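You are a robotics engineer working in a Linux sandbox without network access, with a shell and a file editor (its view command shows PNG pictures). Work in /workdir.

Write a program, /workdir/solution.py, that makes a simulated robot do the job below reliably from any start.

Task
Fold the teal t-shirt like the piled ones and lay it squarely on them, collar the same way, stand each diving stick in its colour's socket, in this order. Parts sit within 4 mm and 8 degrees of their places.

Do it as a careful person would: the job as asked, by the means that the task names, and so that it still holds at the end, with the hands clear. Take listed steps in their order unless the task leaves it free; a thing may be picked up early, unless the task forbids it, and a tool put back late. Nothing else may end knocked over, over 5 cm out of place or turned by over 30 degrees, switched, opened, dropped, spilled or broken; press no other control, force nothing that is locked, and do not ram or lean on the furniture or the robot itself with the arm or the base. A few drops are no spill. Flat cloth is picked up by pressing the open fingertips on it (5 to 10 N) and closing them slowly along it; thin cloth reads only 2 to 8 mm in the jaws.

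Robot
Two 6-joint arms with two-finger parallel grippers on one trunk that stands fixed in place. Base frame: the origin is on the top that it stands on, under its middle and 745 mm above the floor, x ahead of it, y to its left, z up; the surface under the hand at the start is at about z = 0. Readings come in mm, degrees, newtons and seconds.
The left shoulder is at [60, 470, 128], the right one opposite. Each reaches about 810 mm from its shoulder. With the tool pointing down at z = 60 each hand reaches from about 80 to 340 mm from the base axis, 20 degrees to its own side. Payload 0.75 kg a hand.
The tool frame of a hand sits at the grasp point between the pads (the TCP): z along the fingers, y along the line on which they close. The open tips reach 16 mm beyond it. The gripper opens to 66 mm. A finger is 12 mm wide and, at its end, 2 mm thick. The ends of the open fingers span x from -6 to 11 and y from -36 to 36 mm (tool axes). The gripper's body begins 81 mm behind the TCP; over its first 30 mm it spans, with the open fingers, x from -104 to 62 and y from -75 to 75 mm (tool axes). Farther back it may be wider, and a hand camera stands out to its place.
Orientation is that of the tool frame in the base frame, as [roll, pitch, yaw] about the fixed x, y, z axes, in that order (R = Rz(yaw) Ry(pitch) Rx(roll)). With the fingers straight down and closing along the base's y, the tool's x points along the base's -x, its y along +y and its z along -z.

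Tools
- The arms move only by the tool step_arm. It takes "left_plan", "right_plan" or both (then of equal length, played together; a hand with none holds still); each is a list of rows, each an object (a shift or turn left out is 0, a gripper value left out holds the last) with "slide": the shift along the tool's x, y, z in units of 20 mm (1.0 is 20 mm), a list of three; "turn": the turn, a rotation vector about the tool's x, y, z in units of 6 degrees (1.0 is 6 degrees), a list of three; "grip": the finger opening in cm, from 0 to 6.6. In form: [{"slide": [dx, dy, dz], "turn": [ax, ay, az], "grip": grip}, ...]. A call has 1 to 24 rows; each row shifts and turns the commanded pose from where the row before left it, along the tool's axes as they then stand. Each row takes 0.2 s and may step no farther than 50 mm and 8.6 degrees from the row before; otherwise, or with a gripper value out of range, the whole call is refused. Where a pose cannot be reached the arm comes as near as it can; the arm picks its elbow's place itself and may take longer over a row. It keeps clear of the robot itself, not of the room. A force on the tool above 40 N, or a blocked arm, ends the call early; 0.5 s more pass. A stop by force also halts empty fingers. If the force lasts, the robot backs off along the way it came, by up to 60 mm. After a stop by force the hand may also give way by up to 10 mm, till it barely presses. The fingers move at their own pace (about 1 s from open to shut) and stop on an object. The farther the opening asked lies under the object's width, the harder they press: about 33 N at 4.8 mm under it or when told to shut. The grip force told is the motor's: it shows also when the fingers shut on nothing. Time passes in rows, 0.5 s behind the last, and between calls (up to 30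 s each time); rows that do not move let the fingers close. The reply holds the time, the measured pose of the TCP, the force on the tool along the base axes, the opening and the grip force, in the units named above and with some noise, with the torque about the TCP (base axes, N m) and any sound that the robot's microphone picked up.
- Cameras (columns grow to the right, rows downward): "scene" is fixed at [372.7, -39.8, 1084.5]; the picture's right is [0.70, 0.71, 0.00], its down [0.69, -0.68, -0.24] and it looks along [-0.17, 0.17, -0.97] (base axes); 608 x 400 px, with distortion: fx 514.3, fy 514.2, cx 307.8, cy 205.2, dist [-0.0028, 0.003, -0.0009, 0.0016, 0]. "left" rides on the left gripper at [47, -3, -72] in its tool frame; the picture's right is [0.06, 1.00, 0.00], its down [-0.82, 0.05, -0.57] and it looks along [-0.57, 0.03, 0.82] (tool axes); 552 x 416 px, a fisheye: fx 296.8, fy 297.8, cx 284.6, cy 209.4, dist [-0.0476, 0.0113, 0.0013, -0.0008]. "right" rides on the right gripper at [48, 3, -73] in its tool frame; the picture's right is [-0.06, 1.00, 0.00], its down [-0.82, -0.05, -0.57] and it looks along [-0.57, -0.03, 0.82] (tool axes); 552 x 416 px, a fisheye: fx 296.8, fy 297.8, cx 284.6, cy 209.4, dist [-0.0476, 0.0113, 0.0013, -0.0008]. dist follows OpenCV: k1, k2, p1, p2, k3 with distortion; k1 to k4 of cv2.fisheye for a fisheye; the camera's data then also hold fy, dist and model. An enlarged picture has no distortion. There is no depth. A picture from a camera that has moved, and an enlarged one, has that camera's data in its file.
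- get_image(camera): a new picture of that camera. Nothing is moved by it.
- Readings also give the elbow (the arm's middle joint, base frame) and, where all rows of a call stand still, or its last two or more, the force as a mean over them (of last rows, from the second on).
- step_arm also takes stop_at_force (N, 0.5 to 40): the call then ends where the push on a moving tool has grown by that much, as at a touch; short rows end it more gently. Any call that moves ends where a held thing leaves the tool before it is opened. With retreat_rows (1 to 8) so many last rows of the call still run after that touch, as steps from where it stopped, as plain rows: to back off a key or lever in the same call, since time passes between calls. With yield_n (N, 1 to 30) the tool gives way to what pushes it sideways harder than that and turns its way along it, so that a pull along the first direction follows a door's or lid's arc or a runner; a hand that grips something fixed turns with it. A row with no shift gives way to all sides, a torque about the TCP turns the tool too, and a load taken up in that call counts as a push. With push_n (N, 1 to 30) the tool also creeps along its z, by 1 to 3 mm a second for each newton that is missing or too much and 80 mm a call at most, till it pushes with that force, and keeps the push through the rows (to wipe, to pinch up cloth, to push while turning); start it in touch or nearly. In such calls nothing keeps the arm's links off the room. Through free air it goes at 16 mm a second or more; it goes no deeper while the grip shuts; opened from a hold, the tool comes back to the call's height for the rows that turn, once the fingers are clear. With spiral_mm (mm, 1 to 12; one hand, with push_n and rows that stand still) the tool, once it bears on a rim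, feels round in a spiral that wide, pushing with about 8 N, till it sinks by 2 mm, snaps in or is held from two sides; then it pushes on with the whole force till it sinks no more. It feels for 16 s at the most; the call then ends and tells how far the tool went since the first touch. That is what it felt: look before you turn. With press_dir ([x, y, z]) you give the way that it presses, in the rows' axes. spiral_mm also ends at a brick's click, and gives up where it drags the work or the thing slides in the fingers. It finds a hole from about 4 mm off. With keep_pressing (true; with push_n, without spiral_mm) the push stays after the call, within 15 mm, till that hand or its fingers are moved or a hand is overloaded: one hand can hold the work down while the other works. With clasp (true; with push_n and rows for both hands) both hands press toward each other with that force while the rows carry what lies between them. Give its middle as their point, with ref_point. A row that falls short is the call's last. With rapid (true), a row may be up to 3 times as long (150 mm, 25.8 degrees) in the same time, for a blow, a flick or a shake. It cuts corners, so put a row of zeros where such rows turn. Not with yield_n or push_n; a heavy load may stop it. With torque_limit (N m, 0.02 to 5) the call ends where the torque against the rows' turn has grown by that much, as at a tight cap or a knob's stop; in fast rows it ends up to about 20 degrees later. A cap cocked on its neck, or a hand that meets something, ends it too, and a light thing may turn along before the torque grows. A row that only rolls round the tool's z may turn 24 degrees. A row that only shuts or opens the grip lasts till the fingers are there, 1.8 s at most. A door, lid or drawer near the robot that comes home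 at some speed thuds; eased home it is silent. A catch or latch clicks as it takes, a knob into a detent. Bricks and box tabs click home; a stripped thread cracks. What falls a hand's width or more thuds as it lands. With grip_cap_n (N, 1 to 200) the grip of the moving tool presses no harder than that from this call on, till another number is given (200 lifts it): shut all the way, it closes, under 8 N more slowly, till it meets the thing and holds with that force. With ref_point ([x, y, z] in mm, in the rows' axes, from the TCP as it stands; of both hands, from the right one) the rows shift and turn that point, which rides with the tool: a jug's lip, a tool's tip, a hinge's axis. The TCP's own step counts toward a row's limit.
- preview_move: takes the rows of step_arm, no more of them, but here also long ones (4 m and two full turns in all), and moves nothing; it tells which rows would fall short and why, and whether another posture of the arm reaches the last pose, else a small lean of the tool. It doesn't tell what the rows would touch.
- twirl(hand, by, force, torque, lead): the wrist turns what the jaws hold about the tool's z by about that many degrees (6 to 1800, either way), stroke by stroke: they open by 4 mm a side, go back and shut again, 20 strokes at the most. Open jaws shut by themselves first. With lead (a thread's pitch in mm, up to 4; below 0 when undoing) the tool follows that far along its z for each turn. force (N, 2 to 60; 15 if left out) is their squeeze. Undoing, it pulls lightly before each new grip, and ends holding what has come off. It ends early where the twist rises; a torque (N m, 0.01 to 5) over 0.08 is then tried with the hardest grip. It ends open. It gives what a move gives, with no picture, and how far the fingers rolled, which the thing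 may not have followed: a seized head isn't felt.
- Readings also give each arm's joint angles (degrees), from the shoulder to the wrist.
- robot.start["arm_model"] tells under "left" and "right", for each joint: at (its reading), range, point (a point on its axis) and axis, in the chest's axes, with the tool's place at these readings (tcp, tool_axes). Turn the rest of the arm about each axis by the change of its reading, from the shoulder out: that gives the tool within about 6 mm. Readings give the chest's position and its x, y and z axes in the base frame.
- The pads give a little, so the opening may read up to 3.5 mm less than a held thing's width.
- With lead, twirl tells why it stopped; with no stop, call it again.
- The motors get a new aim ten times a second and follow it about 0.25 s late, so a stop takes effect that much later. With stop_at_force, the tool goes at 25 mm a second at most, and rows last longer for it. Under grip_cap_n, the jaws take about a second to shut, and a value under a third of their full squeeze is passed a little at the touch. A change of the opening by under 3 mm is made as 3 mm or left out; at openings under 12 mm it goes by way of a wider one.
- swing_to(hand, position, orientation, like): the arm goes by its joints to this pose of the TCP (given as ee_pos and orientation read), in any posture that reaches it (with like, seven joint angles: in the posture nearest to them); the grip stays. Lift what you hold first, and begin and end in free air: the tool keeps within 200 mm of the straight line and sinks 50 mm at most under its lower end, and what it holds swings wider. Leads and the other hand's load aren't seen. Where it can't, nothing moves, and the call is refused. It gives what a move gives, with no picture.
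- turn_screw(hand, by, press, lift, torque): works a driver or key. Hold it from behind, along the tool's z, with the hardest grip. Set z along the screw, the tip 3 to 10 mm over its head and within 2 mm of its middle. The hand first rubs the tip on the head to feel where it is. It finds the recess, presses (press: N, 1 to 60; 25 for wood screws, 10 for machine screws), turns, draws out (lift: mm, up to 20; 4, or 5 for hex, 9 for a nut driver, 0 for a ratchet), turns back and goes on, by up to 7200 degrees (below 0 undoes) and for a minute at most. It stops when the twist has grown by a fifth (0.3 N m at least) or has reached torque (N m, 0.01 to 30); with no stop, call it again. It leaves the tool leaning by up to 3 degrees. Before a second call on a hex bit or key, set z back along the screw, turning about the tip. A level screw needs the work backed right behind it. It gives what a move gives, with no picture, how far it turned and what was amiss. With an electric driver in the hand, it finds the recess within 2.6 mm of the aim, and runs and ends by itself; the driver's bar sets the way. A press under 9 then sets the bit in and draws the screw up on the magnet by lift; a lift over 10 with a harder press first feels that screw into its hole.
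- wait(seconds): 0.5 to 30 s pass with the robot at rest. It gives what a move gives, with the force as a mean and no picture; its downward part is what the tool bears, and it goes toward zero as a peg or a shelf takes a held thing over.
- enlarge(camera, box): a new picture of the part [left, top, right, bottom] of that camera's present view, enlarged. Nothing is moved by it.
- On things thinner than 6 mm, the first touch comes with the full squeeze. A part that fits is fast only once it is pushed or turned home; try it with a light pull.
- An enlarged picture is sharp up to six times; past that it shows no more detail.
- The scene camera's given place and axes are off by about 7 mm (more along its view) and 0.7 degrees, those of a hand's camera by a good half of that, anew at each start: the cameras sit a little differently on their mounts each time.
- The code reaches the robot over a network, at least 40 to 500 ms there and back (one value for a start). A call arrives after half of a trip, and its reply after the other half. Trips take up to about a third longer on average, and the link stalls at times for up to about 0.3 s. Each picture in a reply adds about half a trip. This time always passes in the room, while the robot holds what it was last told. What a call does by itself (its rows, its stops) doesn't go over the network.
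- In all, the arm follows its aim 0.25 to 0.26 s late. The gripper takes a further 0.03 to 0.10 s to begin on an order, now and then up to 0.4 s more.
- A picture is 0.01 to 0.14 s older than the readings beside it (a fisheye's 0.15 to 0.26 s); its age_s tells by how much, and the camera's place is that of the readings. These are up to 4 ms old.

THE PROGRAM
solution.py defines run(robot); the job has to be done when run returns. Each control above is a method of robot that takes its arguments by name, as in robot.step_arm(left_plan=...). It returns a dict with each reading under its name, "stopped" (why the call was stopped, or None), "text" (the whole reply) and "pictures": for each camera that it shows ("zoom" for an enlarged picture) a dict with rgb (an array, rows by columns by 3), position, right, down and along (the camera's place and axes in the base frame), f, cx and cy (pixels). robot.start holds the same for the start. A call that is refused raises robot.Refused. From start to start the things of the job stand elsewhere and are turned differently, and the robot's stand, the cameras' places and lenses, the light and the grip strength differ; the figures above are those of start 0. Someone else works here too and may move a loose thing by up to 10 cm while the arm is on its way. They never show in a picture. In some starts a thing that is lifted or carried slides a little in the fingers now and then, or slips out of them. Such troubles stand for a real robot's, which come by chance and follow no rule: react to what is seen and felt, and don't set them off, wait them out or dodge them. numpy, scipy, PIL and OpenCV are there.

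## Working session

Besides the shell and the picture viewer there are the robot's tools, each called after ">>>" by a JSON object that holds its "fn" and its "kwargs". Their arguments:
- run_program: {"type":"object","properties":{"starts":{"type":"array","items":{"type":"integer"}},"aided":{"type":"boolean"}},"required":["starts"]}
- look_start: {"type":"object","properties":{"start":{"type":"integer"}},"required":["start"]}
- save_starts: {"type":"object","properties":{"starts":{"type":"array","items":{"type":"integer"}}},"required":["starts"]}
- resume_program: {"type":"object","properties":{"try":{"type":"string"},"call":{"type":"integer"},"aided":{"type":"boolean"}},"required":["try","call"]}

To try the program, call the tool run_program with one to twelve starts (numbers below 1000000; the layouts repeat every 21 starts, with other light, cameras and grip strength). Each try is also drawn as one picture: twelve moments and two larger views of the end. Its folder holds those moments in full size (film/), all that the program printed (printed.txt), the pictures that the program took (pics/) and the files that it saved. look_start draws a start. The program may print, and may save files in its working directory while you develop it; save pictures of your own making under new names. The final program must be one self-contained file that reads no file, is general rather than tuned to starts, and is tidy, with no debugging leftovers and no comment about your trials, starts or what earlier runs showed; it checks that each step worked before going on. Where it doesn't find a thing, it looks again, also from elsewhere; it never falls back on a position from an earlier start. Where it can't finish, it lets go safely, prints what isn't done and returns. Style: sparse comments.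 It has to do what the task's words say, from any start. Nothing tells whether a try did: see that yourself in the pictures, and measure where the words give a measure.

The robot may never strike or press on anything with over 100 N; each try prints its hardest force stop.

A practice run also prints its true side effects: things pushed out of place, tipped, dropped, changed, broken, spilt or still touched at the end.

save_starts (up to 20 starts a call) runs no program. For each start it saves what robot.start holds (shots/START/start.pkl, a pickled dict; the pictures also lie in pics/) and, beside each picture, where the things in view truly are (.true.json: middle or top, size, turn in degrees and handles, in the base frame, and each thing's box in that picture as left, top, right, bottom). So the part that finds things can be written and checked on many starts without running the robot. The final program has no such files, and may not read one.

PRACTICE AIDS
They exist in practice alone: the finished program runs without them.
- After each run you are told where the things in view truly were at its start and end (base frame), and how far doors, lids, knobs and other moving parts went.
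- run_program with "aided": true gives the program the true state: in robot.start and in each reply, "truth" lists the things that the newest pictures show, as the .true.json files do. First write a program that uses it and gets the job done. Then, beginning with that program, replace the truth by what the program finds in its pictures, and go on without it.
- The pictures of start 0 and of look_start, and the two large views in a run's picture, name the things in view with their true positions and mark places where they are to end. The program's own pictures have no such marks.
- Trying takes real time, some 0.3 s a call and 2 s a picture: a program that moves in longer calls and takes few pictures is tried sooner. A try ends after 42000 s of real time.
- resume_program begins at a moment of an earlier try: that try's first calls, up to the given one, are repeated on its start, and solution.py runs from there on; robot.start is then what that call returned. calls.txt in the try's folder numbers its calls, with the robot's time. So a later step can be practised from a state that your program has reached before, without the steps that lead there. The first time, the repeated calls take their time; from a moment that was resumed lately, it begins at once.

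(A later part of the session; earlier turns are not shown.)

```bash
cd /workdir/dev; cat src/b_marks.py; cat src/c_sight.py
```

```text
# ---------------------------------------------------------------- sticks, sockets, calibration

STICKS = ("purple", "green", "pink", "yellow", "blue", "red")
STICK_LENGTH, STICK_AXIS, SOCKET_TOP, SOCKET_MIDDLE = 120.0, 8.0, 36.0, 22.0
BENCH = Grid((60, -180), (620, 680), 1.0)


def whole_blobs(rgb, seen, grid, colour, gaps):
    """Measures of the blobs of a colour that nothing cuts off."""
    inside = cv2.erode(seen.astype(np.uint8), grid.disc(5)) > 0
    outlines = grid.outlines(tidy(coloured(rgb, colour) & seen, grid, 3, gaps))
    return [measure(o) for o in outlines if len(o) > 40 and inside[tuple(grid.pixels(o).T[::-1])].all()]


def lying_sticks(view, slack=0.1, grid=BENCH):
    """Middle and direction of each stick that lies in full view."""
    rgb, seen = view.top(grid, STICK_AXIS)
    found = {}
    for colour in STICKS:
        mask = tidy(coloured(rgb, colour) & seen, grid, 5, 1)
        parts = [o for o in grid.outlines(mask) if len(o) > 40 and measure(o)[3] < 45][:7]
        inside = cv2.erode(seen.astype(np.uint8), grid.disc(5)) > 0
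        best = slack
        for count in (1, 2, 3):
            for group in itertools.combinations(parts, count):
                outline = np.vstack(group)
                middle, along, length, width, area = measure(outline)
                filled = sum(measure(o)[4] for o in group) / max(area, 1)
                miss = abs(length / (STICK_LENGTH + 2) - 1)
                if (miss < best and 11 < width < 45 and filled > 0.68
                        and inside[tuple(grid.pixels(outline).T[::-1])].all()):
                    best, found[colour] = miss, (middle, along)
    return found


def sockets(view, grid=BENCH):
    """Middle of each socket in view: a round blob of colour beside others of its kind."""
    rgb, seen = view.top(grid, SOCKET_MIDDLE)
    blobs = [(colour, middle) for colour in STICKS
             for middle, _, length, width, _ in whole_blobs(rgb, seen, grid, colour, 13)
             if 23 < width < 42 and length < 85]
    mates = lambda p, colour: {c for c, q in blobs if c != colour and 38 < norm(p - q) < 80}
    return {c: p for c, p in sorted(blobs, key=lambda b: len(mates(b[1], b[0]))) if len(mates(p, c)) >= 2}


def sightings(view, slack):
    marks = {("stick", c): at(p, STICK_AXIS) for c, (p, _) in lying_sticks(view, slack).items()}
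    marks.update({("socket", c): at(p, SOCKET_MIDDLE) for c, p in sockets(view).items()})
    return marks


def adjust(arms, views, slack):
    """Bundle adjustment of both arms' errors and of the sticks' and sockets' places."""
    seen = [sightings(view, slack) for view in views]
    names = sorted({name for marks in seen for name in marks})
    if not names:
        return {}, dict.fromkeys(arms, 0)
    guess = vec([np.median([marks[n] for marks in seen if n in marks], 0) for n in names])
    data = [(view, [names.index(n) for n in marks], view.pixels(list(marks.values())),
             vec([0.5 if n[0] == "socket" else 1 for n in marks])[:, None]) for view, marks in zip(views, seen) if marks]
    spread = np.tile(vec(1.0, 0.7, 1.0, 2.5, 1.5, 2.0, 2.0, 2.0, 2.0, 0.3, 0.3, 0.3), 2)
    freedom = vec([[40, 40, 3 if n[0] == "socket" else 0.4] for n in names])

    def unpack(x):
        return dict(zip(arms, (x[:24] * spread).reshape(2, 12))), guess + x[24:].reshape(-1, 3) * freedom

    def misses(x):
        errors, points = unpack(x)
        pixels = np.concatenate([((view.pixels(points[i], view.pose(errors[view.arm.name])) - uv) * weight).ravel()
                                 for view, i, uv, weight in data]) / 0.6
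        return np.r_[np.sign(pixels) * np.sqrt(4 * np.log1p(pixels ** 2 / 4)), x]

    x = np.r_[np.concatenate([arm.error for arm in arms.values()]) / spread, np.zeros(guess.size)]
    r = least_squares(misses, x, max_nfev=40)  #D
    x = r.x  #D
    x = least_squares(misses, x, max_nfev=40).x  #F
    errors, points = unpack(x)
    for name, arm in arms.items():
        arm.error = errors[name]
    adjust.fit, adjust.spread = r, spread  #D
    counts = {h: sum(len(i) for view, i, _, _ in data if view.arm.name == h) for h in arms}
    return dict(zip(names, points)), counts


def park(rig, hand):
    arm = rig.arms[hand]
    place = arm.shoulder * [1, 1, 0] + vec(170, 130 * np.sign(arm.shoulder[1]), 280)
    return place, aim(arm.toward(place), 90), 66


def look_at(rig, hand, target, distance, swing=0.0, slant=0.0, roll=0.0, lowest=150):
    """Picture of a target, from as near the asked viewpoint as the arm gets; None if there is none."""
    arm = rig.arms[hand]
    for more, farther in sorted(itertools.product(range(0, 45, 5), range(-90, 200, 30)),
                                key=lambda o: o[0] + abs(o[1]) / 4):
        pose = viewing_pose(arm, target, distance + farther, swing, slant + more, roll)
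        if pose[0][2] > lowest and arm.easy(pose):
            rig.move(**{hand: (*pose, 66)}, rest=1)
            return rig.look(hand)
    return None


def calibrate(rig):
    """The joints read some degrees off: find by how much from pictures taken in different postures."""
    rig.move(right=park(rig, "right"))
    views, marks = [], {}
    for spot in ((380, 320, 0), (400, 120, 0), (300, 480, 0), (300, 200, 0)):
        views.append(look_at(rig, "left", spot, 380, slant=10))
        marks.update(sightings(views[-1], 0.15))
        if len(marks) >= 10:
            break
    if len(marks) < 3:
        raise Trouble("the diving sticks and their stand were not found")
    middle = at(np.mean(list(marks.values()), 0), 10)
    for viewpoint in ((330, 0, 10, -70), (300, -60, 35, -20), (250, 0, 40, 0), (300, 60, 35, 20),
                      (330, 0, 10, 70), (330, 0, 0, 140)):
        views.append(look_at(rig, "left", middle, *viewpoint))
    rig.move(left=park(rig, "left"))
    for viewpoint in ((700, 0, 55, 0), (480, -20, 50, -40), (420, 0, 40, 0), (360, 0, 50, 0), (480, 20, 50, 40),
                      (430, 0, 45, 90), (600, 0, 50, 60)):
        views.append(look_at(rig, "right", middle, *viewpoint))
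    views = [view for view in views if view is not None]
    for slack in (0.2, 0.08):
        marks, counts = adjust(rig.arms, views, slack)
    rig.log('calibrated', counts, *[a.error for a in rig.arms.values()], 'res', np.median(np.abs(adjust.fit.fun[:-60])))  #D
    if rig.truth:  #D
        SOCK = {'purple': (-50, -25), 'green': (-50, 25), 'pink': (0, -25), 'yellow': (0, 25), 'blue': (50, -25), 'red': (50, 25)}  #D
        rig.log('  mark errors', [(p - (rig.truth[n[1] + ' diving stick']['centre'] if n[0] == 'stick' else vec(rig.truth['diving stick stand']['centre']) + [*SOCK[n[1]], 4])).round(0).astype(int).tolist() for n, p in marks.items()])  #D
    return marks


# ---------------------------------------------------------------- seeing the shirts

DESK = Grid((-100, -780), (660, 460), 2.0)
PILE_LENGTH, PILE_WIDTH, PILE_TOP = 229.0, 189.0, 42.0
NECKLINE = (0, 25, 47, 80), (-10, -7, 0, -17)


def mosaic(views, grid, z):
    """Top view pieced together from the steepest sight of each spot, and where there is one."""
    rgb, best = np.zeros((*grid.shape, 3), np.float32), np.full(grid.shape, 0.55)
    for view in views:
        part, seen = view.top(grid, z)
        eye = view.pose()[0]
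        steep = seen * (eye[2] - z) / np.hypot(norm(grid.xy - eye[:2], axis=2), eye[2] - z)
        better = steep > best
        rgb[better], best[better] = part[better], steep[better]
    return rgb, best > 0.55


def even(outline, step=2.0):
    """A closed outline, smoothed, counter-clockwise and with evenly spaced points."""
    ring = sum(np.roll(outline, i, 0) for i in (-1, 0, 1)) / 3
    if cv2.contourArea(ring.astype(np.float32), oriented=True) < 0:
        ring = ring[::-1]
    ring = np.vstack([ring, ring[:1]])
    run = np.r_[0, np.cumsum(norm(np.diff(ring, axis=0), axis=1))]
    return np.column_stack([np.interp(np.arange(0, run[-1], step), run, ring[:, i]) for i in (0, 1)])


class Blob:
    """A thing's outline in a top view."""

    def __init__(self, outline, rgb, seen):
        self.rgb, self.seen, self.mask, self.outline = rgb, seen, DESK.fill(outline), even(outline)
        self.middle, self.area = DESK.xy[self.mask].mean(0), self.mask.sum() * DESK.step ** 2
        inside = cv2.erode(seen.astype(np.uint8), DESK.disc(10)) > 0
        self.cut = outline[~inside[tuple(DESK.pixels(outline).T[::-1])]]
        inner, outer = (cv2.distanceTransform(m.astype(np.uint8), cv2.DIST_L2, 5) for m in (self.mask, ~self.mask))
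        self.depths = (inner - outer) * DESK.step

    def depth(self, p):
        return self.depths[tuple(DESK.pixels(p)[::-1])]

    def farthest(self, way, among=None):
        points = self.outline if among is None else self.outline[among]
        reach = points @ way
        middle = np.median(points[reach > reach.max() - 4], 0)
        return points[np.argmin(norm(points - middle, axis=1))]

    def inset(self, p, depth):
        """The place nearest to p that lies that far inside the outline."""
        places = DESK.xy[self.depths >= min(depth, self.depths.max())]
        distances = norm(places - p, axis=1)
        return places[distances < distances.min() + 1].mean(0)

    def corners(self, bluntest=0.41, size=60):
        """Outline indices of the convex corners, with the share of a disc that each one fills."""
        disc = DESK.disc(size).astype(np.float32)
        cover = cv2.filter2D(self.mask.astype(np.float32), -1, disc / disc.sum())
        share = cover[tuple(DESK.pixels(self.outline).T[::-1])]
        share = sum(np.roll(share, i) for i in range(-2, 3)) / 5 + np.linspace(0, 1e-4, len(share))
        least = np.min([np.roll(share, i) for i in range(-17, 18) if i], 0)
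        return [(i, share[i]) for i in np.flatnonzero((share < least) & (share < bluntest))]

    def stretch(self, i, j):
        """The outline from index i on to index j."""
        return np.roll(self.outline, -i, 0)[:(j - i) % len(self.outline) + 1]


def survey(rig, hand, spots, select, z, others=()):
    """Pictures from above until the thing that select() picks is seen whole; None if it is nowhere."""
    views, spots, others, blob = [], list(spots), list(others), None
    for _ in range(10):
        views += [v for v in (look_at(rig, hand, at(spot, z), 400) for spot in spots) if v is not None]
        blob = select(views, *mosaic(views, DESK, z))
        if blob is not None and len(blob.cut) > 2 and len(views) < 7:
            spots = [blob.cut[np.argmin(norm(blob.cut - blob.cut.mean(0), axis=1))] + [7 * len(views), 0]]
        elif blob is None and others:
            spots = [others.pop(0)]
        else:
            break
    if blob is not None:
        blob.views = views
        pickle.dump((np.clip(blob.rgb, 0, 255).astype(np.uint8), blob.outline, rig.truth.get('teal t-shirt'), z), open(f's{rig.calls:03d}.pkl', 'wb'))  #D
        rig.log('survey', hand, len(views), 'area', round(blob.area), 'cut', len(blob.cut))  #D
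    return blob


def pick_shirt(views, rgb, seen):
    mask = tidy(coloured(rgb, "teal") & seen, DESK, 6, 10)
    blobs = [Blob(o, rgb, seen) for o in DESK.outlines(mask)[:4] if len(o) > 100]
    dark = [b for b in blobs if np.median(rgb[b.mask].max(1)) < 190 and b.middle[0] < 580 and b.area > 2500]
    return dark[0] if dark else None


def revised(shirt, view, z):
    """The shirt's outline brought up to date with a close view of a part of it."""
    rgb, seen = view.top(DESK, z)
    eye, teal = view.pose()[0], coloured(rgb, "teal")
    seen &= (norm(DESK.xy - eye[:2], axis=2) < 2.2 * (eye[2] - z)) & (teal | (rgb.max(2) > 70))
    outlines = DESK.outlines(tidy(np.where(seen, teal, shirt.mask), DESK, 6, 10))
    return Blob(outlines[0], rgb, seen) if outlines else shirt


def find_peak(shirt):
    """The corner to lift a heap by: a sharp one that stands apart from the others, as the neck's points do."""
    corners = [(shirt.outline[i], share) for i, share in shirt.corners()]

    def merit(corner):
        apart = min([norm(p - corner[0]) for p, _ in corners if p is not corner[0]] + [130])
        return apart / 1200 + norm(corner[0] - shirt.middle) / 1500 - corner[1]

    find_peak.merits = sorted(round(merit(c), 3) for c in corners)[::-1]  #D
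    return max(corners, key=merit)[0] if corners else shirt.farthest(vec(1, -1))


def find_hem(shirt, lane):
    """The hem's left and right corner: the ends of a long straight edge on the near side."""
    best, hem = np.inf, None
    for (i, first), (j, second) in itertools.permutations(shirt.corners(), 2):
        edge = shirt.stretch(i, j)
        chord = edge[-1] - edge[0]
        bend = np.abs((edge - edge[0]) @ left_of(unit(chord))).max()
        skew = abs(wrap(heading(chord) + 90 - lane.angle))
        if 215 < norm(chord) < 335 and bend < 50 and skew < 60 and shirt.area > 60000:
            cost = (lane.local(edge[[0, -1]])[:, 0].mean() / 60 + (first + second) * 6 + bend / 30 + skew / 40
                    + abs(norm(chord) - 295) / 40)
            if cost < best:
                best, hem = cost, (edge[0], edge[-1])
    return hem


def find_collar(shirt, expected, radius):
    """Frame between the neck's two points, facing out of the shirt; None if no neckline shows near the expected one."""
    best, collar = 2.4, None
    for i in np.flatnonzero(norm(shirt.outline - expected.origin, axis=1) < radius):
        part = np.roll(shirt.outline, 35 - i, 0)[:71]
        frame = Frame(shirt.outline[i], heading(part[57] - part[13]) - 90)
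        s, w = frame.local(part).T
        miss = s - np.interp(np.abs(w), *NECKLINE)
        level = miss[13:58].mean()
        cost = np.hypot(miss[13:58].std(), np.maximum(np.r_[miss[:13], miss[58:]] - level, 0).mean() / 2)
        if cost < best and abs(wrap(frame.angle - expected.angle)) < 35:
            best, collar = cost, Frame(frame.place(level, 0), frame.angle)
    find_collar.best = best  #D
    return collar


def sun_print(rgb, seen):
    return tidy(coloured(rgb, "yellow") & seen, DESK, 30, 1)


def pick_pile(views, rgb, seen):
    """The pale blob round a yellow print."""
    _, saturation, value = cv2.cvtColor(rgb, cv2.COLOR_RGB2HSV).transpose(2, 0, 1)
    for sun in DESK.outlines(sun_print(rgb, seen))[:3]:
        middle, _, length, width, _ = measure(sun)
        radius = norm(DESK.xy - middle, axis=2)
        about = seen & (radius > 55) & (radius < 110) & ~coloured(rgb, "teal")
        if not 45 < width < length + 1 < 100 or about.sum() < 3000:
            continue
        white, wood = np.percentile(saturation[about], 25), np.median(saturation[seen & (radius > 150)])
        pale = seen & (saturation < (white + wood) / 2) & (value > 0.55 * np.median(value[about]))
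        mask = tidy(tidy((pale & (radius < 215)) | (radius < 46), DESK, 4, 16), DESK, 30, 1)
        for outline in DESK.outlines(mask):
            if white < wood - 0.1 and DESK.fill(outline)[radius < 3].all():
                blob = Blob(outline, rgb, seen)
                blob.print = middle
                return blob
    return None


def squared(outline, angle):
    """Frame at the middle of the near edge of the rectangle that fits an outline, and its length and width."""
    def sides(a):
        s, w = Frame((0, 0), a).local(outline).T
        return np.percentile(s, [6, 90]), np.percentile(w, [10, 90]), s, w

    def misfit(a):
        (near, far), (right, left), s, w = sides(a)
        return np.minimum(np.abs([s - near, s - far, w - right, w - left]).min(0), 8).mean()

    angle = min(angle + np.arange(-30, 30, 0.5), key=misfit)
    (near, far), (right, left), _, _ = sides(angle)
    return Frame(Frame((0, 0), angle).place(near, (right + left) / 2), angle), far - near, left - right


def find_pile(rig, spot=vec(220, 80)):
    """The pile's frame: it starts in the middle of the collar edge and runs toward the fold."""
    for _ in range(4):
        blob = survey(rig, "left", [spot], pick_pile, PILE_TOP - 10, [(220, -60), (200, 220), (350, 80), (250, -220)])
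        if blob is None:
            break
        frame, length, width = squared(blob.outline, heading(blob.print - blob.middle))
        rig.log('pile', frame.place(length / 2, 0), frame.angle, length, width, rig.truth.get('folded white t-shirt'))  #D
        if norm(blob.middle - spot) < 70 and abs(length - PILE_LENGTH) < 40 and abs(width - PILE_WIDTH) < 30:
            return Frame(frame.place(length + 5 - PILE_LENGTH, 0), frame.angle)
        spot = blob.middle + (0, 0 if norm(blob.middle - spot) > 30 else 45)
    raise Trouble("the pile was not found")


def table_edge(views):
    """How far ahead the table ends."""
    strip = Grid((420, -620), (660, -20), 2.0)
    rgb, seen = mosaic(views, strip, 0)
    steps = norm(rgb[4:] - rgb[:-4], axis=2) * (seen[4:] & seen[:-4])
    strength = np.minimum(steps, 60).sum(1) / np.maximum((seen[4:] & seen[:-4]).sum(1), 40)
    return strip.xy[np.argmax(strength) + 2, 0, 0] if strength.max() > 22 else 600.0
```

```bash
cd /workdir/dev; cat src/d_cloth.py; cat src/e_shirt.py
```

```text
# ---------------------------------------------------------------- handling cloth

DIPS = (-10, 5, 20, 30, 38, 44, 50, 56, 62, 70, 80, 90, 100, 110, 125, 140, 155, 170)
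LEANS = vec(list(itertools.product(range(-60, 61, 15), DIPS, range(-80, 81, 20))))
LEAN_FRAMES = vec([aim(twist, dip) @ spin("x", side) for twist, dip, side in LEANS])
V = dict(shift=1.0, opening=32.0, reclose=True, drape='plain', order='hem')  #D


class Upset(Trouble):
    """The cloth has slipped, or is not where it was seen."""


def off_pile(pile, points):
    s, w = np.moveaxis(pile.local(points), -1, 0)
    return np.maximum(np.abs(s - PILE_LENGTH / 2) - PILE_LENGTH / 2, np.abs(w) - PILE_WIDTH / 2)


class Hands:
    """Pinches cloth, carries it and lets it go. Places are those of the fingertips.

    A grip is a point of the cloth's edge and the direction along which the fingers are to close.
    """

    def __init__(self, rig, pile, refuge):
        self.rig, self.pile, self.refuge = rig, pile, refuge

    def attitudes(self, hand, path, azimuths, partner=None):
        """Cost and tool frames of the smoothest clear way along a path that begins with a pinch."""
        arm, steps, total, before = self.rig.arms[hand], [], None, None
        for i, tips in enumerate(path):
            frames = spin("z", azimuths[i]) @ LEAN_FRAMES
            places = tips - frames[..., 2] * TIP
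            q, ok = arm.comfortable(places, frames)
            hull = hull_of(places, frames)
            gaps = [arm.room(places, frames) - 8, (hull[..., 2] - PILE_TOP * (off_pile(self.pile, hull) < 12)).min(1)]
            if partner is not None:
                gaps.append((((tips + partner[i]) / 2 - hull) @ unit(partner[i] - tips)).min(1) + 10)
            cost = ((((LEANS - (0, 90, 0)) / (25, 45, 40 if i else 1)) ** 2).sum(1) + 200 * ~ok
                    + (np.maximum(22 - vec(gaps), 0) ** 2).sum(0) / 30)
            keep = np.argsort(cost)[:400]
            state = np.c_[q[keep, 3:] / 35, frames[keep].reshape(-1, 9) * 2]
            sums = total[:, None] + cdist(before, state, "sqeuclidean") if i else np.zeros((1, len(keep)))
            steps.append((frames[keep], sums.argmin(0)))
            total, before = sums.min(0) + cost[keep], state
        chosen, k = [], total.argmin()
        for frames, links in reversed(steps):
            chosen.insert(0, frames[k])
            k = links[k]
        return total.min(), chosen

    def transport(self, shirt, grips, legs, opening, base=0.0, pointed=False, stride=35):
        """Pinch, follow each leg's waypoints (a place for each hand), and let go."""
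        depth = 14 if pointed else opening / 2 - 2
        path, ends = [vec([at(shirt.inset(edge, depth), base + 6) for edge, _ in grips.values()])], [1]
        for leg in legs:
            for point in vec(leg).reshape(len(leg), -1, 3):
                path += list(np.linspace(path[-1], point, int(norm(point - path[-1], axis=1).max() / 70) + 2)[1:])
            ends.append(len(path))
        path = vec(path)
        line = heading((path[:, 0] - path[:, -1]).T)
        poses = {}
        for k, (hand, (_, closing)) in enumerate(grips.items()):
            partner = path[:, 1 - k] if len(grips) > 1 else None
            cost, frames = min((self.attitudes(hand, path[:, k], closing + flip + line - line[0], partner)
                                for flip in (90, -90)), key=lambda option: option[0])
            poses[hand] = [by_tips(p, frame) for p, frame in zip(path[:, k], frames)]
            self.rig.log('  plan', hand, 'cost', cost, 'n', len(path), 'dips', [round(np.degrees(np.arcsin(-f[2, 2]))) for f in frames])  #D
        self.pinch(shirt, grips, {h: poses[h][0][1] for h in grips}, opening, depth, base, pointed)
        for i, j in zip(ends, ends[1:]):
            self.carry({h: [(p + UP * 5 * (i == 1), f) for p, f in poses[h][i:j]] for h in grips},
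                       stride=stride, rest=3 * (j < len(path)))
        self.rig.log('   goal', *[path[-1, k] for k in range(len(grips))])  #D
        self.rig.settle(6, 1, **{h: poses[h][-1] for h in grips})
        self.release(list(grips), opening * 0.75)

    def pinch(self, shirt, grips, frames, opening, depth, base=0.0, pointed=False):
        rig, seen = self.rig, {}

        def lowered(hand, cloth):
            frame = frames[hand]
            return by_tips(at(cloth.inset(grips[hand][0], depth), base + 2 + 9 * abs(frame[2, 0])), frame)

        for hand in sorted(grips, reverse=True):
            p, frame = lowered(hand, shirt)
            rig.move(**{hand: (p - frame[:, 2] * 40 + UP * 45, frame, opening)}, rest=1)
            seen[hand] = revised(shirt, rig.look(hand), base + 4)
            rig.log('  hover', hand, 'edge off', seen[hand].depth(grips[hand][0]), 'shift', (lowered(hand, seen[hand])[0] - p)[:2])  #D
            if abs(seen[hand].depth(grips[hand][0])) > 26:
                self.withdraw(list(seen))
                raise Upset("the shirt has been moved")
        empty = list(grips)
        for attempt in range(3):
            poses = {hand: lowered(hand, seen[hand]) for hand in empty}
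            rig.move(**{h: [(p + UP * 25, frame, opening), (p, frame)] for h, (p, frame) in poses.items()})
            for hand, (p, _) in poses.items():
                rig.log('   want', hand, tips_of(poses[hand]), 'at', rig.tips(hand))  #D
                inward = bearing(grips[hand][1]) * (0 if pointed or attempt else opening / 2)
                inward = inward * V['shift']  #D
                self.close_on(hand, p, opening, inward)
            empty = [hand for hand in empty if not self.holds(hand)]
            if not empty:
                return
            depth, opening = depth + 7, min(opening + 14, 60)
            rig.grip(empty, opening, 1)
            rig.move(**{hand: (rig.pose(hand)[0] + UP * 30, frames[hand]) for hand in empty})
        self.release(list(grips), opening)
        raise Upset("the fingers did not take the cloth")

    def close_on(self, hand, aim_at, opening, inward):
        """Press on the cloth and close along it; the shift inward leaves the inner finger where it is."""
        rig = self.rig
        here, frame = rig.pose(hand)
        off = at(aim_at - here, 0)
        rows = [row(frame.T @ off * min(1, 15 / (norm(off) + 1e-9)))] + [row()] * 4
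        rows += [row(frame.T @ at(inward / 4, 0) + ((-1) ** i, 0, 0), opening=opening * i / 4) for i in (3, 2, 1, 0)]
        done = rig.step({hand: rows}, push_n=6, press_dir=(frame.T @ -UP).tolist())
        rig.state('shut', [hand])  #D
        if not V['reclose'] and done and rig.width(hand) < 12: return  #D
        if not done or rig.last[hand + "_grasp_force"] < 15:
            rig.step({hand: [row((0, 0, -1), opening=0), row((0, 0, -1))]})
            rig.state('shut again', [hand])  #D

    def holds(self, hand):
        return 0.9 < self.rig.width(hand) < 30

    def carry(self, poses, **options):
        done = self.rig.move(**poses, **options)
        self.rig.state('carried', poses)  #D
        if not done or not all(self.holds(hand) for hand in poses):
            self.put_down(list(poses))
            raise Upset("the shirt slipped out of the fingers")

    def put_down(self, hands):
        """Lower what still hangs from a hand onto the free part of the table."""
        rig, holding = self.rig, [hand for hand in hands if self.holds(hand)][-1:]
        self.release([hand for hand in hands if hand not in holding], 40)
        for hand in holding:
            height, toward = rig.tips(hand)[2], rig.arms[hand].toward(self.refuge)
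            if height > 110 or off_pile(self.pile, rig.tips(hand)) < 0:
                rig.move(**{h: park(rig, h) for h in hands if h != hand})
                rig.move(**{hand: [by_tips(at(self.refuge, z), aim(toward, dip)) for z, dip in ((height + 60, 25), (60, 50))]})
            self.release([hand], 40)

    def release(self, hands, opening):
        if hands:
            self.rig.grip(hands, opening, 1)
            self.withdraw(hands)

    def withdraw(self, hands):
        away = {}
        for hand in hands:
            p, frame = self.rig.pose(hand)
            back = p - frame[:, 2] * 25 + UP * 25
            away[hand] = [(back, frame), (at(back - frame[:, 2] * 30, max(back[2] + 40, 160)), frame, 66)]
        self.rig.move(**away)


# ---------------------------------------------------------------- folding the shirt

LENGTH, HALF_WIDTH, DIAGONAL = 410.0, 150.0, 405.0
FOLD, HEM_FOLD, FOLDED_LENGTH = 88.0, 80.0, 222.0
LEFT_GRIPS = (20, 66), (210, 68), (350, 66)


def roomiest(margins, xs, ys, angles):
    """The frame whose smallest margins are widest."""
    frames = (Frame((x, y), angle) for x, y, angle in itertools.product(xs, ys, angles))
    best = min(frames, key=lambda frame: np.exp(-np.hstack(margins(frame)) / 15).sum())  #D
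    roomiest.margins = np.hstack(margins(best)).round().astype(int).tolist()  #D
    return best  #D
    return min(frames, key=lambda frame: np.exp(-np.hstack(margins(frame)) / 15).sum())  #F


def pair(frame, s, z, half_span, middle=0.0):
    return [at(frame.place(s, middle + side * half_span), z) for side in (1, -1)]


class ShirtJob:
    """Spreads the shirt on its front, folds its sides and its lower half, and turns it over onto the pile."""

    def __init__(self, rig, marks):
        self.rig, self.left, self.right = rig, rig.arms["left"], rig.arms["right"]
        rig.move(right=park(rig, "right"))
        self.pile = find_pile(rig)
        self.sticks = vec([p[:2] + (0, d) for p in marks.values() for d in (-60, 0, 60)])
        self.shirt = self.look([(330, -430), (330, -200)])
        self.edge = table_edge(self.shirt.views)
        self.lane = roomiest(self.lane_margins, range(90, 240, 10), range(-440, -100, 10), range(0, 31, 3))
        rig.log('lane', self.lane.origin, self.lane.angle, 'edge', self.edge, roomiest.margins)  #D
        self.bed = roomiest(self.bed_margins, range(360, 480, 10), range(-180, -40, 10), range(70, 91, 5))
        rig.log('bed', self.bed.origin, self.bed.angle, roomiest.margins)  #D
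        self.slant = roomiest(self.slant_margins, range(200, 440, 15), range(-560, -300, 15), range(40, 81, 5))
        rig.log('slant', self.slant.origin, self.slant.angle, roomiest.margins)  #D
        self.hands = Hands(rig, self.pile, self.lane.place(270, 70))

    def spare_reach(self, points):
        """How much farther the left hand could pinch; beside the pile it has to stay steep to clear it."""
        ways = vec(points).reshape(-1, 2) - self.left.shoulder[:2]
        distances = norm(ways, axis=1)
        camera = self.left.shoulder[:2] + ways * (1 - 112 / distances)[:, None]
        return np.where(off_pile(self.pile, camera) < 20, 712, 750) - distances

    def lane_margins(self, lane):
        """The lane is where the shirt is folded: it starts in the middle of the hem and runs toward the collar."""
        corners = self.pile.places([(s, w) for s in (0, PILE_LENGTH) for w in (-PILE_WIDTH / 2, PILE_WIDTH / 2)])
        return (self.spare_reach(lane.places([*LEFT_GRIPS, (410, 132)])) + 5,
                norm(lane.places([(0, -150), (0, -100), (0, -50)]) - self.right.shoulder[:2], axis=1).min() - 140,
                self.edge + vec(10, 25) - lane.places([(410, -50), (320, -230)])[:, 0],
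                lane.local(corners)[:, 1].min() - HALF_WIDTH + 15,
                lane.local(self.sticks)[:, 1].min() - HALF_WIDTH,
                off_pile(self.pile, lane.places([(230, 195), (320, 230)])).min() / 2 + 45,
                660 - self.right.distance(lane.place(300, 220)),
                lane.place(20, 132)[0] - 85)

    def bed_margins(self, bed):
        """The bed is where the heap is drawn out into a long bundle: it starts at the bundle's head."""
        head, tail = bed.places([(0, 0), (-410, 0)])
        return (self.spare_reach(head) + 10, off_pile(self.pile, head) - 20, norm(self.sticks - head, axis=1).min() - 25,
                self.edge - 130 - tail[0], self.edge - 50 - head[0], 45 - abs(head[0] - 380) / 5, 30 - head[1] / 10,
                bed.angle / 2)

    def slant_margins(self, slant):
        """The slant is where the shirt is laid by its diagonal: from a corner of the hem to a point of the neck."""
        neck, hem, hanging, sleeve = slant.places([(DIAGONAL, 0), (124, 251), (0, 265), (420, 170)])
        return (self.spare_reach([neck, hem]) - (-5, 15), off_pile(self.pile, [neck, hem]) - (25, 45),
                norm(hanging) - 160, norm(hem) - 120, self.right.distance(hanging) - 130, self.edge - 15 - neck[0],
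                norm(self.sticks - neck, axis=1).min() - 30, off_pile(self.pile, sleeve) / 4 + 40,
                55 - abs(slant.angle - 26 - self.lane.angle) / 2)

    def look(self, spots=None):
        rig, aside = self.rig, (vec(250, 330, 280), aim(-40, 90), 66)
        if norm(rig.pose("left")[0] - aside[0]) > 40:
            rig.move(left=aside)
        spots = self.lane.places([(60, 20), (300, 110), (280, -130)]) if spots is None else spots
        self.shirt = survey(rig, "right", spots, pick_shirt, 5, [(300, 0), (300, -620), (250, 200), (450, -300)])
        if self.shirt is None:
            raise Trouble("the teal t-shirt was not found")
        t = rig.truth.get('teal t-shirt')  #D
        if t: rig.log('   TRUE', vec(t['own_corners']).astype(int).tolist(), t['neck'], {k: v for k, v in t.items() if k not in ('own_corners', 'neck', 'name', 'corners', 'centre', 'box')})  #D
        return self.shirt

    def draw_out(self):
        """Hang the heap from its peak and lay it down lengthwise."""
        hands, bed, peak = self.hands, self.bed, find_peak(self.shirt)
        out, tail = heading(peak - self.shirt.middle), bed.place(-410, 0)
        options = [hands.attitudes("right", [at(peak, 6)], [out + flip]) for flip in (0, 180)]
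        frame = options[int(options[0][0] > options[1][0] + 8)][1][0]
        base = PILE_TOP * (off_pile(self.pile, peak) < -10)
        self.rig.log('DRAW OUT', peak, out, [o[0] for o in options], find_peak.merits[:2])  #D
        hands.pinch(self.shirt, {"right": (peak, out + 90)}, {"right": frame}, 55, 19, base, pointed=True)
        toward = self.right.toward(tail)
        hands.carry({"right": [(at(peak, 200), frame), (at(tail, 500), aim(toward, 10))]}, rest=2)
        hands.carry({"right": [(at(tail, 430), aim(toward, 20)), (at(bed.place(-80, 0), 90), aim(bed.angle - 55, 55)),
                               (at(bed.origin, 30), aim(bed.angle - 45, 65))]}, stride=40)
        hands.release(["right"], 45)
        self.look(bed.places([(-100, 0), (-310, 0)]))

    def lay_by_diagonal(self):
        """Hang the bundle between its ends and lay it down sideways, which brings out the hem."""
        shirt = self.shirt
        head = shirt.farthest(bearing(self.bed.angle))
        tail = shirt.farthest(unit(max(shirt.outline, key=lambda p: norm(p - head)) - head))
        ends = vec([at(shirt.inset(p, 14), 0) for p in (head, tail)])
        span, across = min(norm(ends[0] - ends[1]) - 6, DIAGONAL + 10), heading(head - tail) + 90
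        self.rig.log('DIAGONAL', head, tail, span)  #D
        spanned = lambda v, z: [at(self.slant.place(u, v), z) for u in (span, 0)]
        self.hands.transport(shirt, {"left": (head, across), "right": (tail, across)},
                             [[ends + UP * 130, spanned(200, 330), spanned(265, 330)],
                              [spanned(265, 280), spanned(0, 25)]], 38, pointed=True, stride=40)
        self.look(self.slant.places([(100, 130), (320, 90)]))

    def lay_by_hem(self, hem):
        """Hang the shirt from the corners of its hem and lay it down in the lane."""
        opening, lane = 32, self.lane
        opening = V['opening']  #D
        along = heading(hem[0] - hem[1]) - 90
        half = np.clip(norm(hem[0] - hem[1]) / 2 - opening / 2 + 2, 143 - opening / 2, 152 - opening / 2)
        start = vec([at(self.shirt.inset(p, opening / 2) + bearing(along) * 25, 90) for p in hem])
        self.rig.log('HEM', hem[0], hem[1], norm(hem[0] - hem[1]), 'half', half)  #D
        lifting = [start] + [pair(lane, s, z, half) for s, z in ((200, 300), (320, 430), (430, 445))]
        laying = [pair(lane, s, z, half) for s, z in ((430, 385), (60, 35), (20, 22))]
        legs = [lifting, laying]
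        if V['drape'] == 'long': legs = [lifting + [pair(lane, 500, 430, half)], [pair(lane, s, z, half) for s, z in ((500, 290), (420, 230), (80, 50), (20, 22))]]  #D
        if V['drape'] == 'sway': legs = [lifting, [pair(lane, s, z, half, m) for s, z, m in ((430, 385, 0), (330, 270, 0), (250, 150, 60), (160, 80, -25), (80, 40, 10), (20, 22, 0))]]  #D
        self.hands.transport(self.shirt, {"left": (hem[0], along), "right": (hem[1], along)}, legs, opening, stride=40)
        self.look()

    def fetch(self, corner):
        """Draw a corner into the left hand's reach."""
        way = unit(self.left.shoulder[:2] - corner)
        to = self.shirt.inset(corner, 14) + way * (25 - self.spare_reach(corner)[0])
        self.rig.log('FETCH', corner, to)  #D
        self.hands.transport(self.shirt, {"right": (corner, heading(way) + 90)}, [[at(to, 28), at(to, 20)]], 36, pointed=True)
        self.look()

    def body_frame(self, hem, skew):
        """The frame of a shirt that lies flat in the lane, with the neck's points at s = LENGTH; else None."""
        middle, square = (hem[0] + hem[1]) / 2, heading(hem[0] - hem[1]) - 90
        collar = find_collar(self.shirt, Frame(middle + bearing(square) * LENGTH, square), 110)
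        self.rig.log('collar', collar and (collar.origin, collar.angle, norm(collar.origin - middle), heading(collar.origin - middle)), find_collar.best, 'square', square, 'area', self.shirt.area)  #D
        if collar is None or self.shirt.area < 105000 or norm(collar.origin - middle) < LENGTH - 45:
            return None
        axis = heading(collar.origin - middle)
        angle = axis + wrap(collar.angle - axis) / 2
        body = Frame(collar.origin - bearing(angle) * LENGTH, angle)
        reach = self.spare_reach(body.places(LEFT_GRIPS)).min() - min(self.spare_reach(self.lane.places(LEFT_GRIPS)).min(), 0)
        self.rig.log('  body', body.origin, body.angle, 'reach', reach)  #D
        return body if max(abs(wrap(a - axis)) for a in (square, collar.angle)) < skew and reach > -12 else None

    def spread(self):
        """Returns the frame of the shirt once it lies flat on its front."""
        drapes = 0
        for _ in range(9):
            hem = find_hem(self.shirt, self.lane)
            hem = self.aided_hem(hem)  #D
            if hem is None:
                self.draw_out()
                self.lay_by_diagonal()
                drapes = 0
                continue
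            body = self.body_frame(hem, 10 + 4 * drapes)
            if body is None and drapes >= 2: body = self.aided_body(hem)  #D
            if body is not None:
                return body
            if self.spare_reach(self.shirt.inset(hem[0], 14))[0] < -5:
                self.fetch(hem[0])
            else:
                self.lay_by_hem(hem)
                drapes += 1
        raise Trouble("the t-shirt could not be spread out")

    def aided_hem(self, hem):  #D
        t = self.rig.truth.get('teal t-shirt')  #D
        self.rounds = getattr(self, 'rounds', 0) + 1  #D
        if self.rounds > 1 and time.time() - self.rig.t0 > 5200 and self.shirt.area < 100000: raise Trouble('dev time')  #D
        if not t or self.shirt.area < 55000: return hem  #D
        true = vec(t['own_corners'])[[1, 0], :2]  #D
        self.rig.log('hem', hem and [p.round().tolist() for p in hem], 'true', true.tolist(), 'depths', [float(self.shirt.depth(p).round()) for p in true])  #D
        if hem is not None and max(norm(hem[i] - true[i]) for i in (0, 1)) < 60: return hem  #D
        if max(self.shirt.depth(p) for p in true) > 40 or norm(true[0] - true[1]) < 170 or abs(wrap(heading(true[0] - true[1]) - 90 - self.lane.angle)) > 80: return None  #D
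        self.rig.log('AIDED HEM')  #D
        return [self.shirt.farthest(unit(p - self.shirt.middle), norm(self.shirt.outline - p, axis=1) < 48) for p in true]  #D

    def aided_body(self, hem):  #D
        self.rig.log('AIDED BODY')  #D
        neck = vec(self.rig.truth['teal t-shirt']['neck'][:2])  #D
        angle = heading(neck - (hem[0] + hem[1]) / 2)  #D
        return Frame(neck - bearing(angle) * (LENGTH - 10), angle)  #D

    def fold_in(self, body, side, edge, line):
        """Turn the cloth at a point of the edge over the line w = line."""
        opening = 32
        opening = V['opening']  #D
        s, w = body.local(self.shirt.inset(edge, opening / 2 - 2))
        free = max(side * (w - line) - opening / 2, 8)
        self.rig.log('FOLD', side, 'at', s, w, 'line', line, 'free', free)  #D
        arc = [at(body.place(s, line + side * free * share), z)
               for share, z in ((0.7, 14 + free / 2), (0, 14 + free * 0.75), (-0.7, 18 + free * 0.45), (-1, 24))]
        base = PILE_TOP * (off_pile(self.pile, body.place(s, w)) < 0)
        self.hands.transport(self.shirt, {"right": (edge, body.angle - side * 90)}, [arc], opening, base, stride=28)

    def fold_sides(self, body):
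        zones = ("hem", "sleeve", "rest")
        if V['order'] == 'sleeve': zones = ("sleeve", "hem", "rest")  #D
        s, w = body.local(self.shirt.outline).T
        middle = (w[s < 70].max() + w[s < 70].min()) / 2
        for zone in zones:
            s, w = body.local(self.shirt.outline).T
            folds = []
            for side in (1, -1):
                if zone == "hem":
                    folds.append((side, self.shirt.farthest(vec(-1, side) @ body.axes), middle + side * HEM_FOLD))
                else:
                    among = (s > LENGTH - 170) & (s < LENGTH - 60) if zone == "sleeve" else None
                    folds.append((side, self.shirt.farthest(side * body.axes[1], among), side * FOLD))
            folds = [(side, edge, line) for side, edge, line in folds if side * (body.local(edge)[1] - line) > 26]
            for fold in folds:
                self.fold_in(body, *fold)
            if folds:
                self.look(body.places([(80, 0), (310, 0)]))
                body = self.follow(body)
        return body

    def follow(self, body):
        """The body's frame, moved along with the collar."""
        collar = find_collar(self.shirt, Frame(body.place(LENGTH, 0), body.angle), 30)
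        self.rig.log('  follow', collar and body.local(collar.origin), collar and collar.angle - body.angle, find_collar.best)  #D
        s, w = body.local(self.shirt.outline).T  #D
        self.rig.log('  sides', [(int(w[abs(s - x) < 8].max()), int(w[abs(s - x) < 8].min())) for x in range(20, 400, 45) if (abs(s - x) < 8).any()], 's', s.min(), s.max())  #D
        return body if collar is None else Frame(body.origin + collar.origin - body.place(LENGTH, 0), body.angle)

    def near_corners(self, body, depth):
        """Grips at the two corners of the near end, the s of the pinch there and half the span between them."""
        edges = [self.shirt.farthest(vec(-1, side) @ body.axes) for side in (1, -1)]
        (s0, w0), (s1, w1) = body.local([self.shirt.inset(edge, depth) for edge in edges])
        grips = {hand: (edge, body.angle) for hand, edge in zip(("left", "right"), edges)}
        return grips, (s0 + s1) / 2, (w0 - w1) / 2, (w0 + w1) / 2

    def fold_half(self, body):
        opening = 38
        grips, s, half, middle = self.near_corners(body, opening / 2 - 2)
        root, line = s + opening / 2, LENGTH - FOLDED_LENGTH
        run = 2 * (line - root) + 8
        self.rig.log('HALF', s, half, middle, 'to', root + run)  #D
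        arc = [pair(body, root + run * f, 20 + run * z, half, middle * (1 - f))
               for f, z in ((0.08, 0.15), (0.28, 0.34), (0.5, 0.41), (0.72, 0.34), (0.92, 0.16), (1, 0.04))]
        self.hands.transport(self.shirt, grips, [arc], opening)
        self.look([body.place(300, 0)])
        return self.follow(body)

    def turn_onto_pile(self, body):
        opening, rig = 44, self.rig
        rig.move(right=park(rig, "right"))
        self.pile = self.hands.pile = find_pile(rig, self.pile.place(PILE_LENGTH / 2, 0))
        rig.move(left=(vec(250, 330, 280), aim(-40, 90), 66))
        grips, s, half, middle = self.near_corners(body, opening / 2 - 2)
        self.rig.log('TRANSFER', s, half, middle)  #D
        lifting = [pair(body, s + ahead, z, half, middle) for ahead, z in ((35, 80), (80, 190), (100, 290))]
        lifting += [pair(self.pile, s, z, half, middle) for s, z in ((40, 300), (10, 280))]
        laying = [pair(self.pile, s, PILE_TOP + z, half, middle)
                  for s, z in ((10, 195), (48, 152), (105, 100), (160, 55), (198, 30))]
        self.hands.transport(self.shirt, grips, [lifting, laying], opening, base=6, stride=30)

    def lies_on_pile(self):
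        rig = self.rig
        rig.move(right=park(rig, "right"))
        shirt = survey(rig, "left", [self.pile.place(PILE_LENGTH / 2, 0)], pick_shirt, PILE_TOP + 10)
        if shirt is None:
            return False
        frame, length, width = squared(shirt.outline, self.pile.angle)
        s, w = self.pile.local(shirt.outline).T
        collar = find_collar(shirt, Frame(self.pile.origin, self.pile.angle + 180), 70)
        rig.log('RESULT', self.pile.local(frame.place(length / 2, 0)), frame.angle - self.pile.angle, length, width, 's', s.min(), s.max(), 'w', w.min(), w.max(), 'collar', collar and self.pile.local(collar.origin))  #D
        rig.log('   TRUE', rig.truth.get('teal t-shirt'), rig.truth.get('folded white t-shirt'))  #D
        return True

    def run(self):
        for _ in range(4):
            try:
                body = self.fold_half(self.fold_sides(self.spread()))
                self.turn_onto_pile(body)
                if self.lies_on_pile():
                    return
            except Upset as upset:
                self.rig.log('UPSET', upset)  #D
                if time.time() - self.rig.t0 > 4500: raise Trouble('dev time')  #D
            self.look()
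        raise Trouble("the t-shirt is not folded onto the pile")
```

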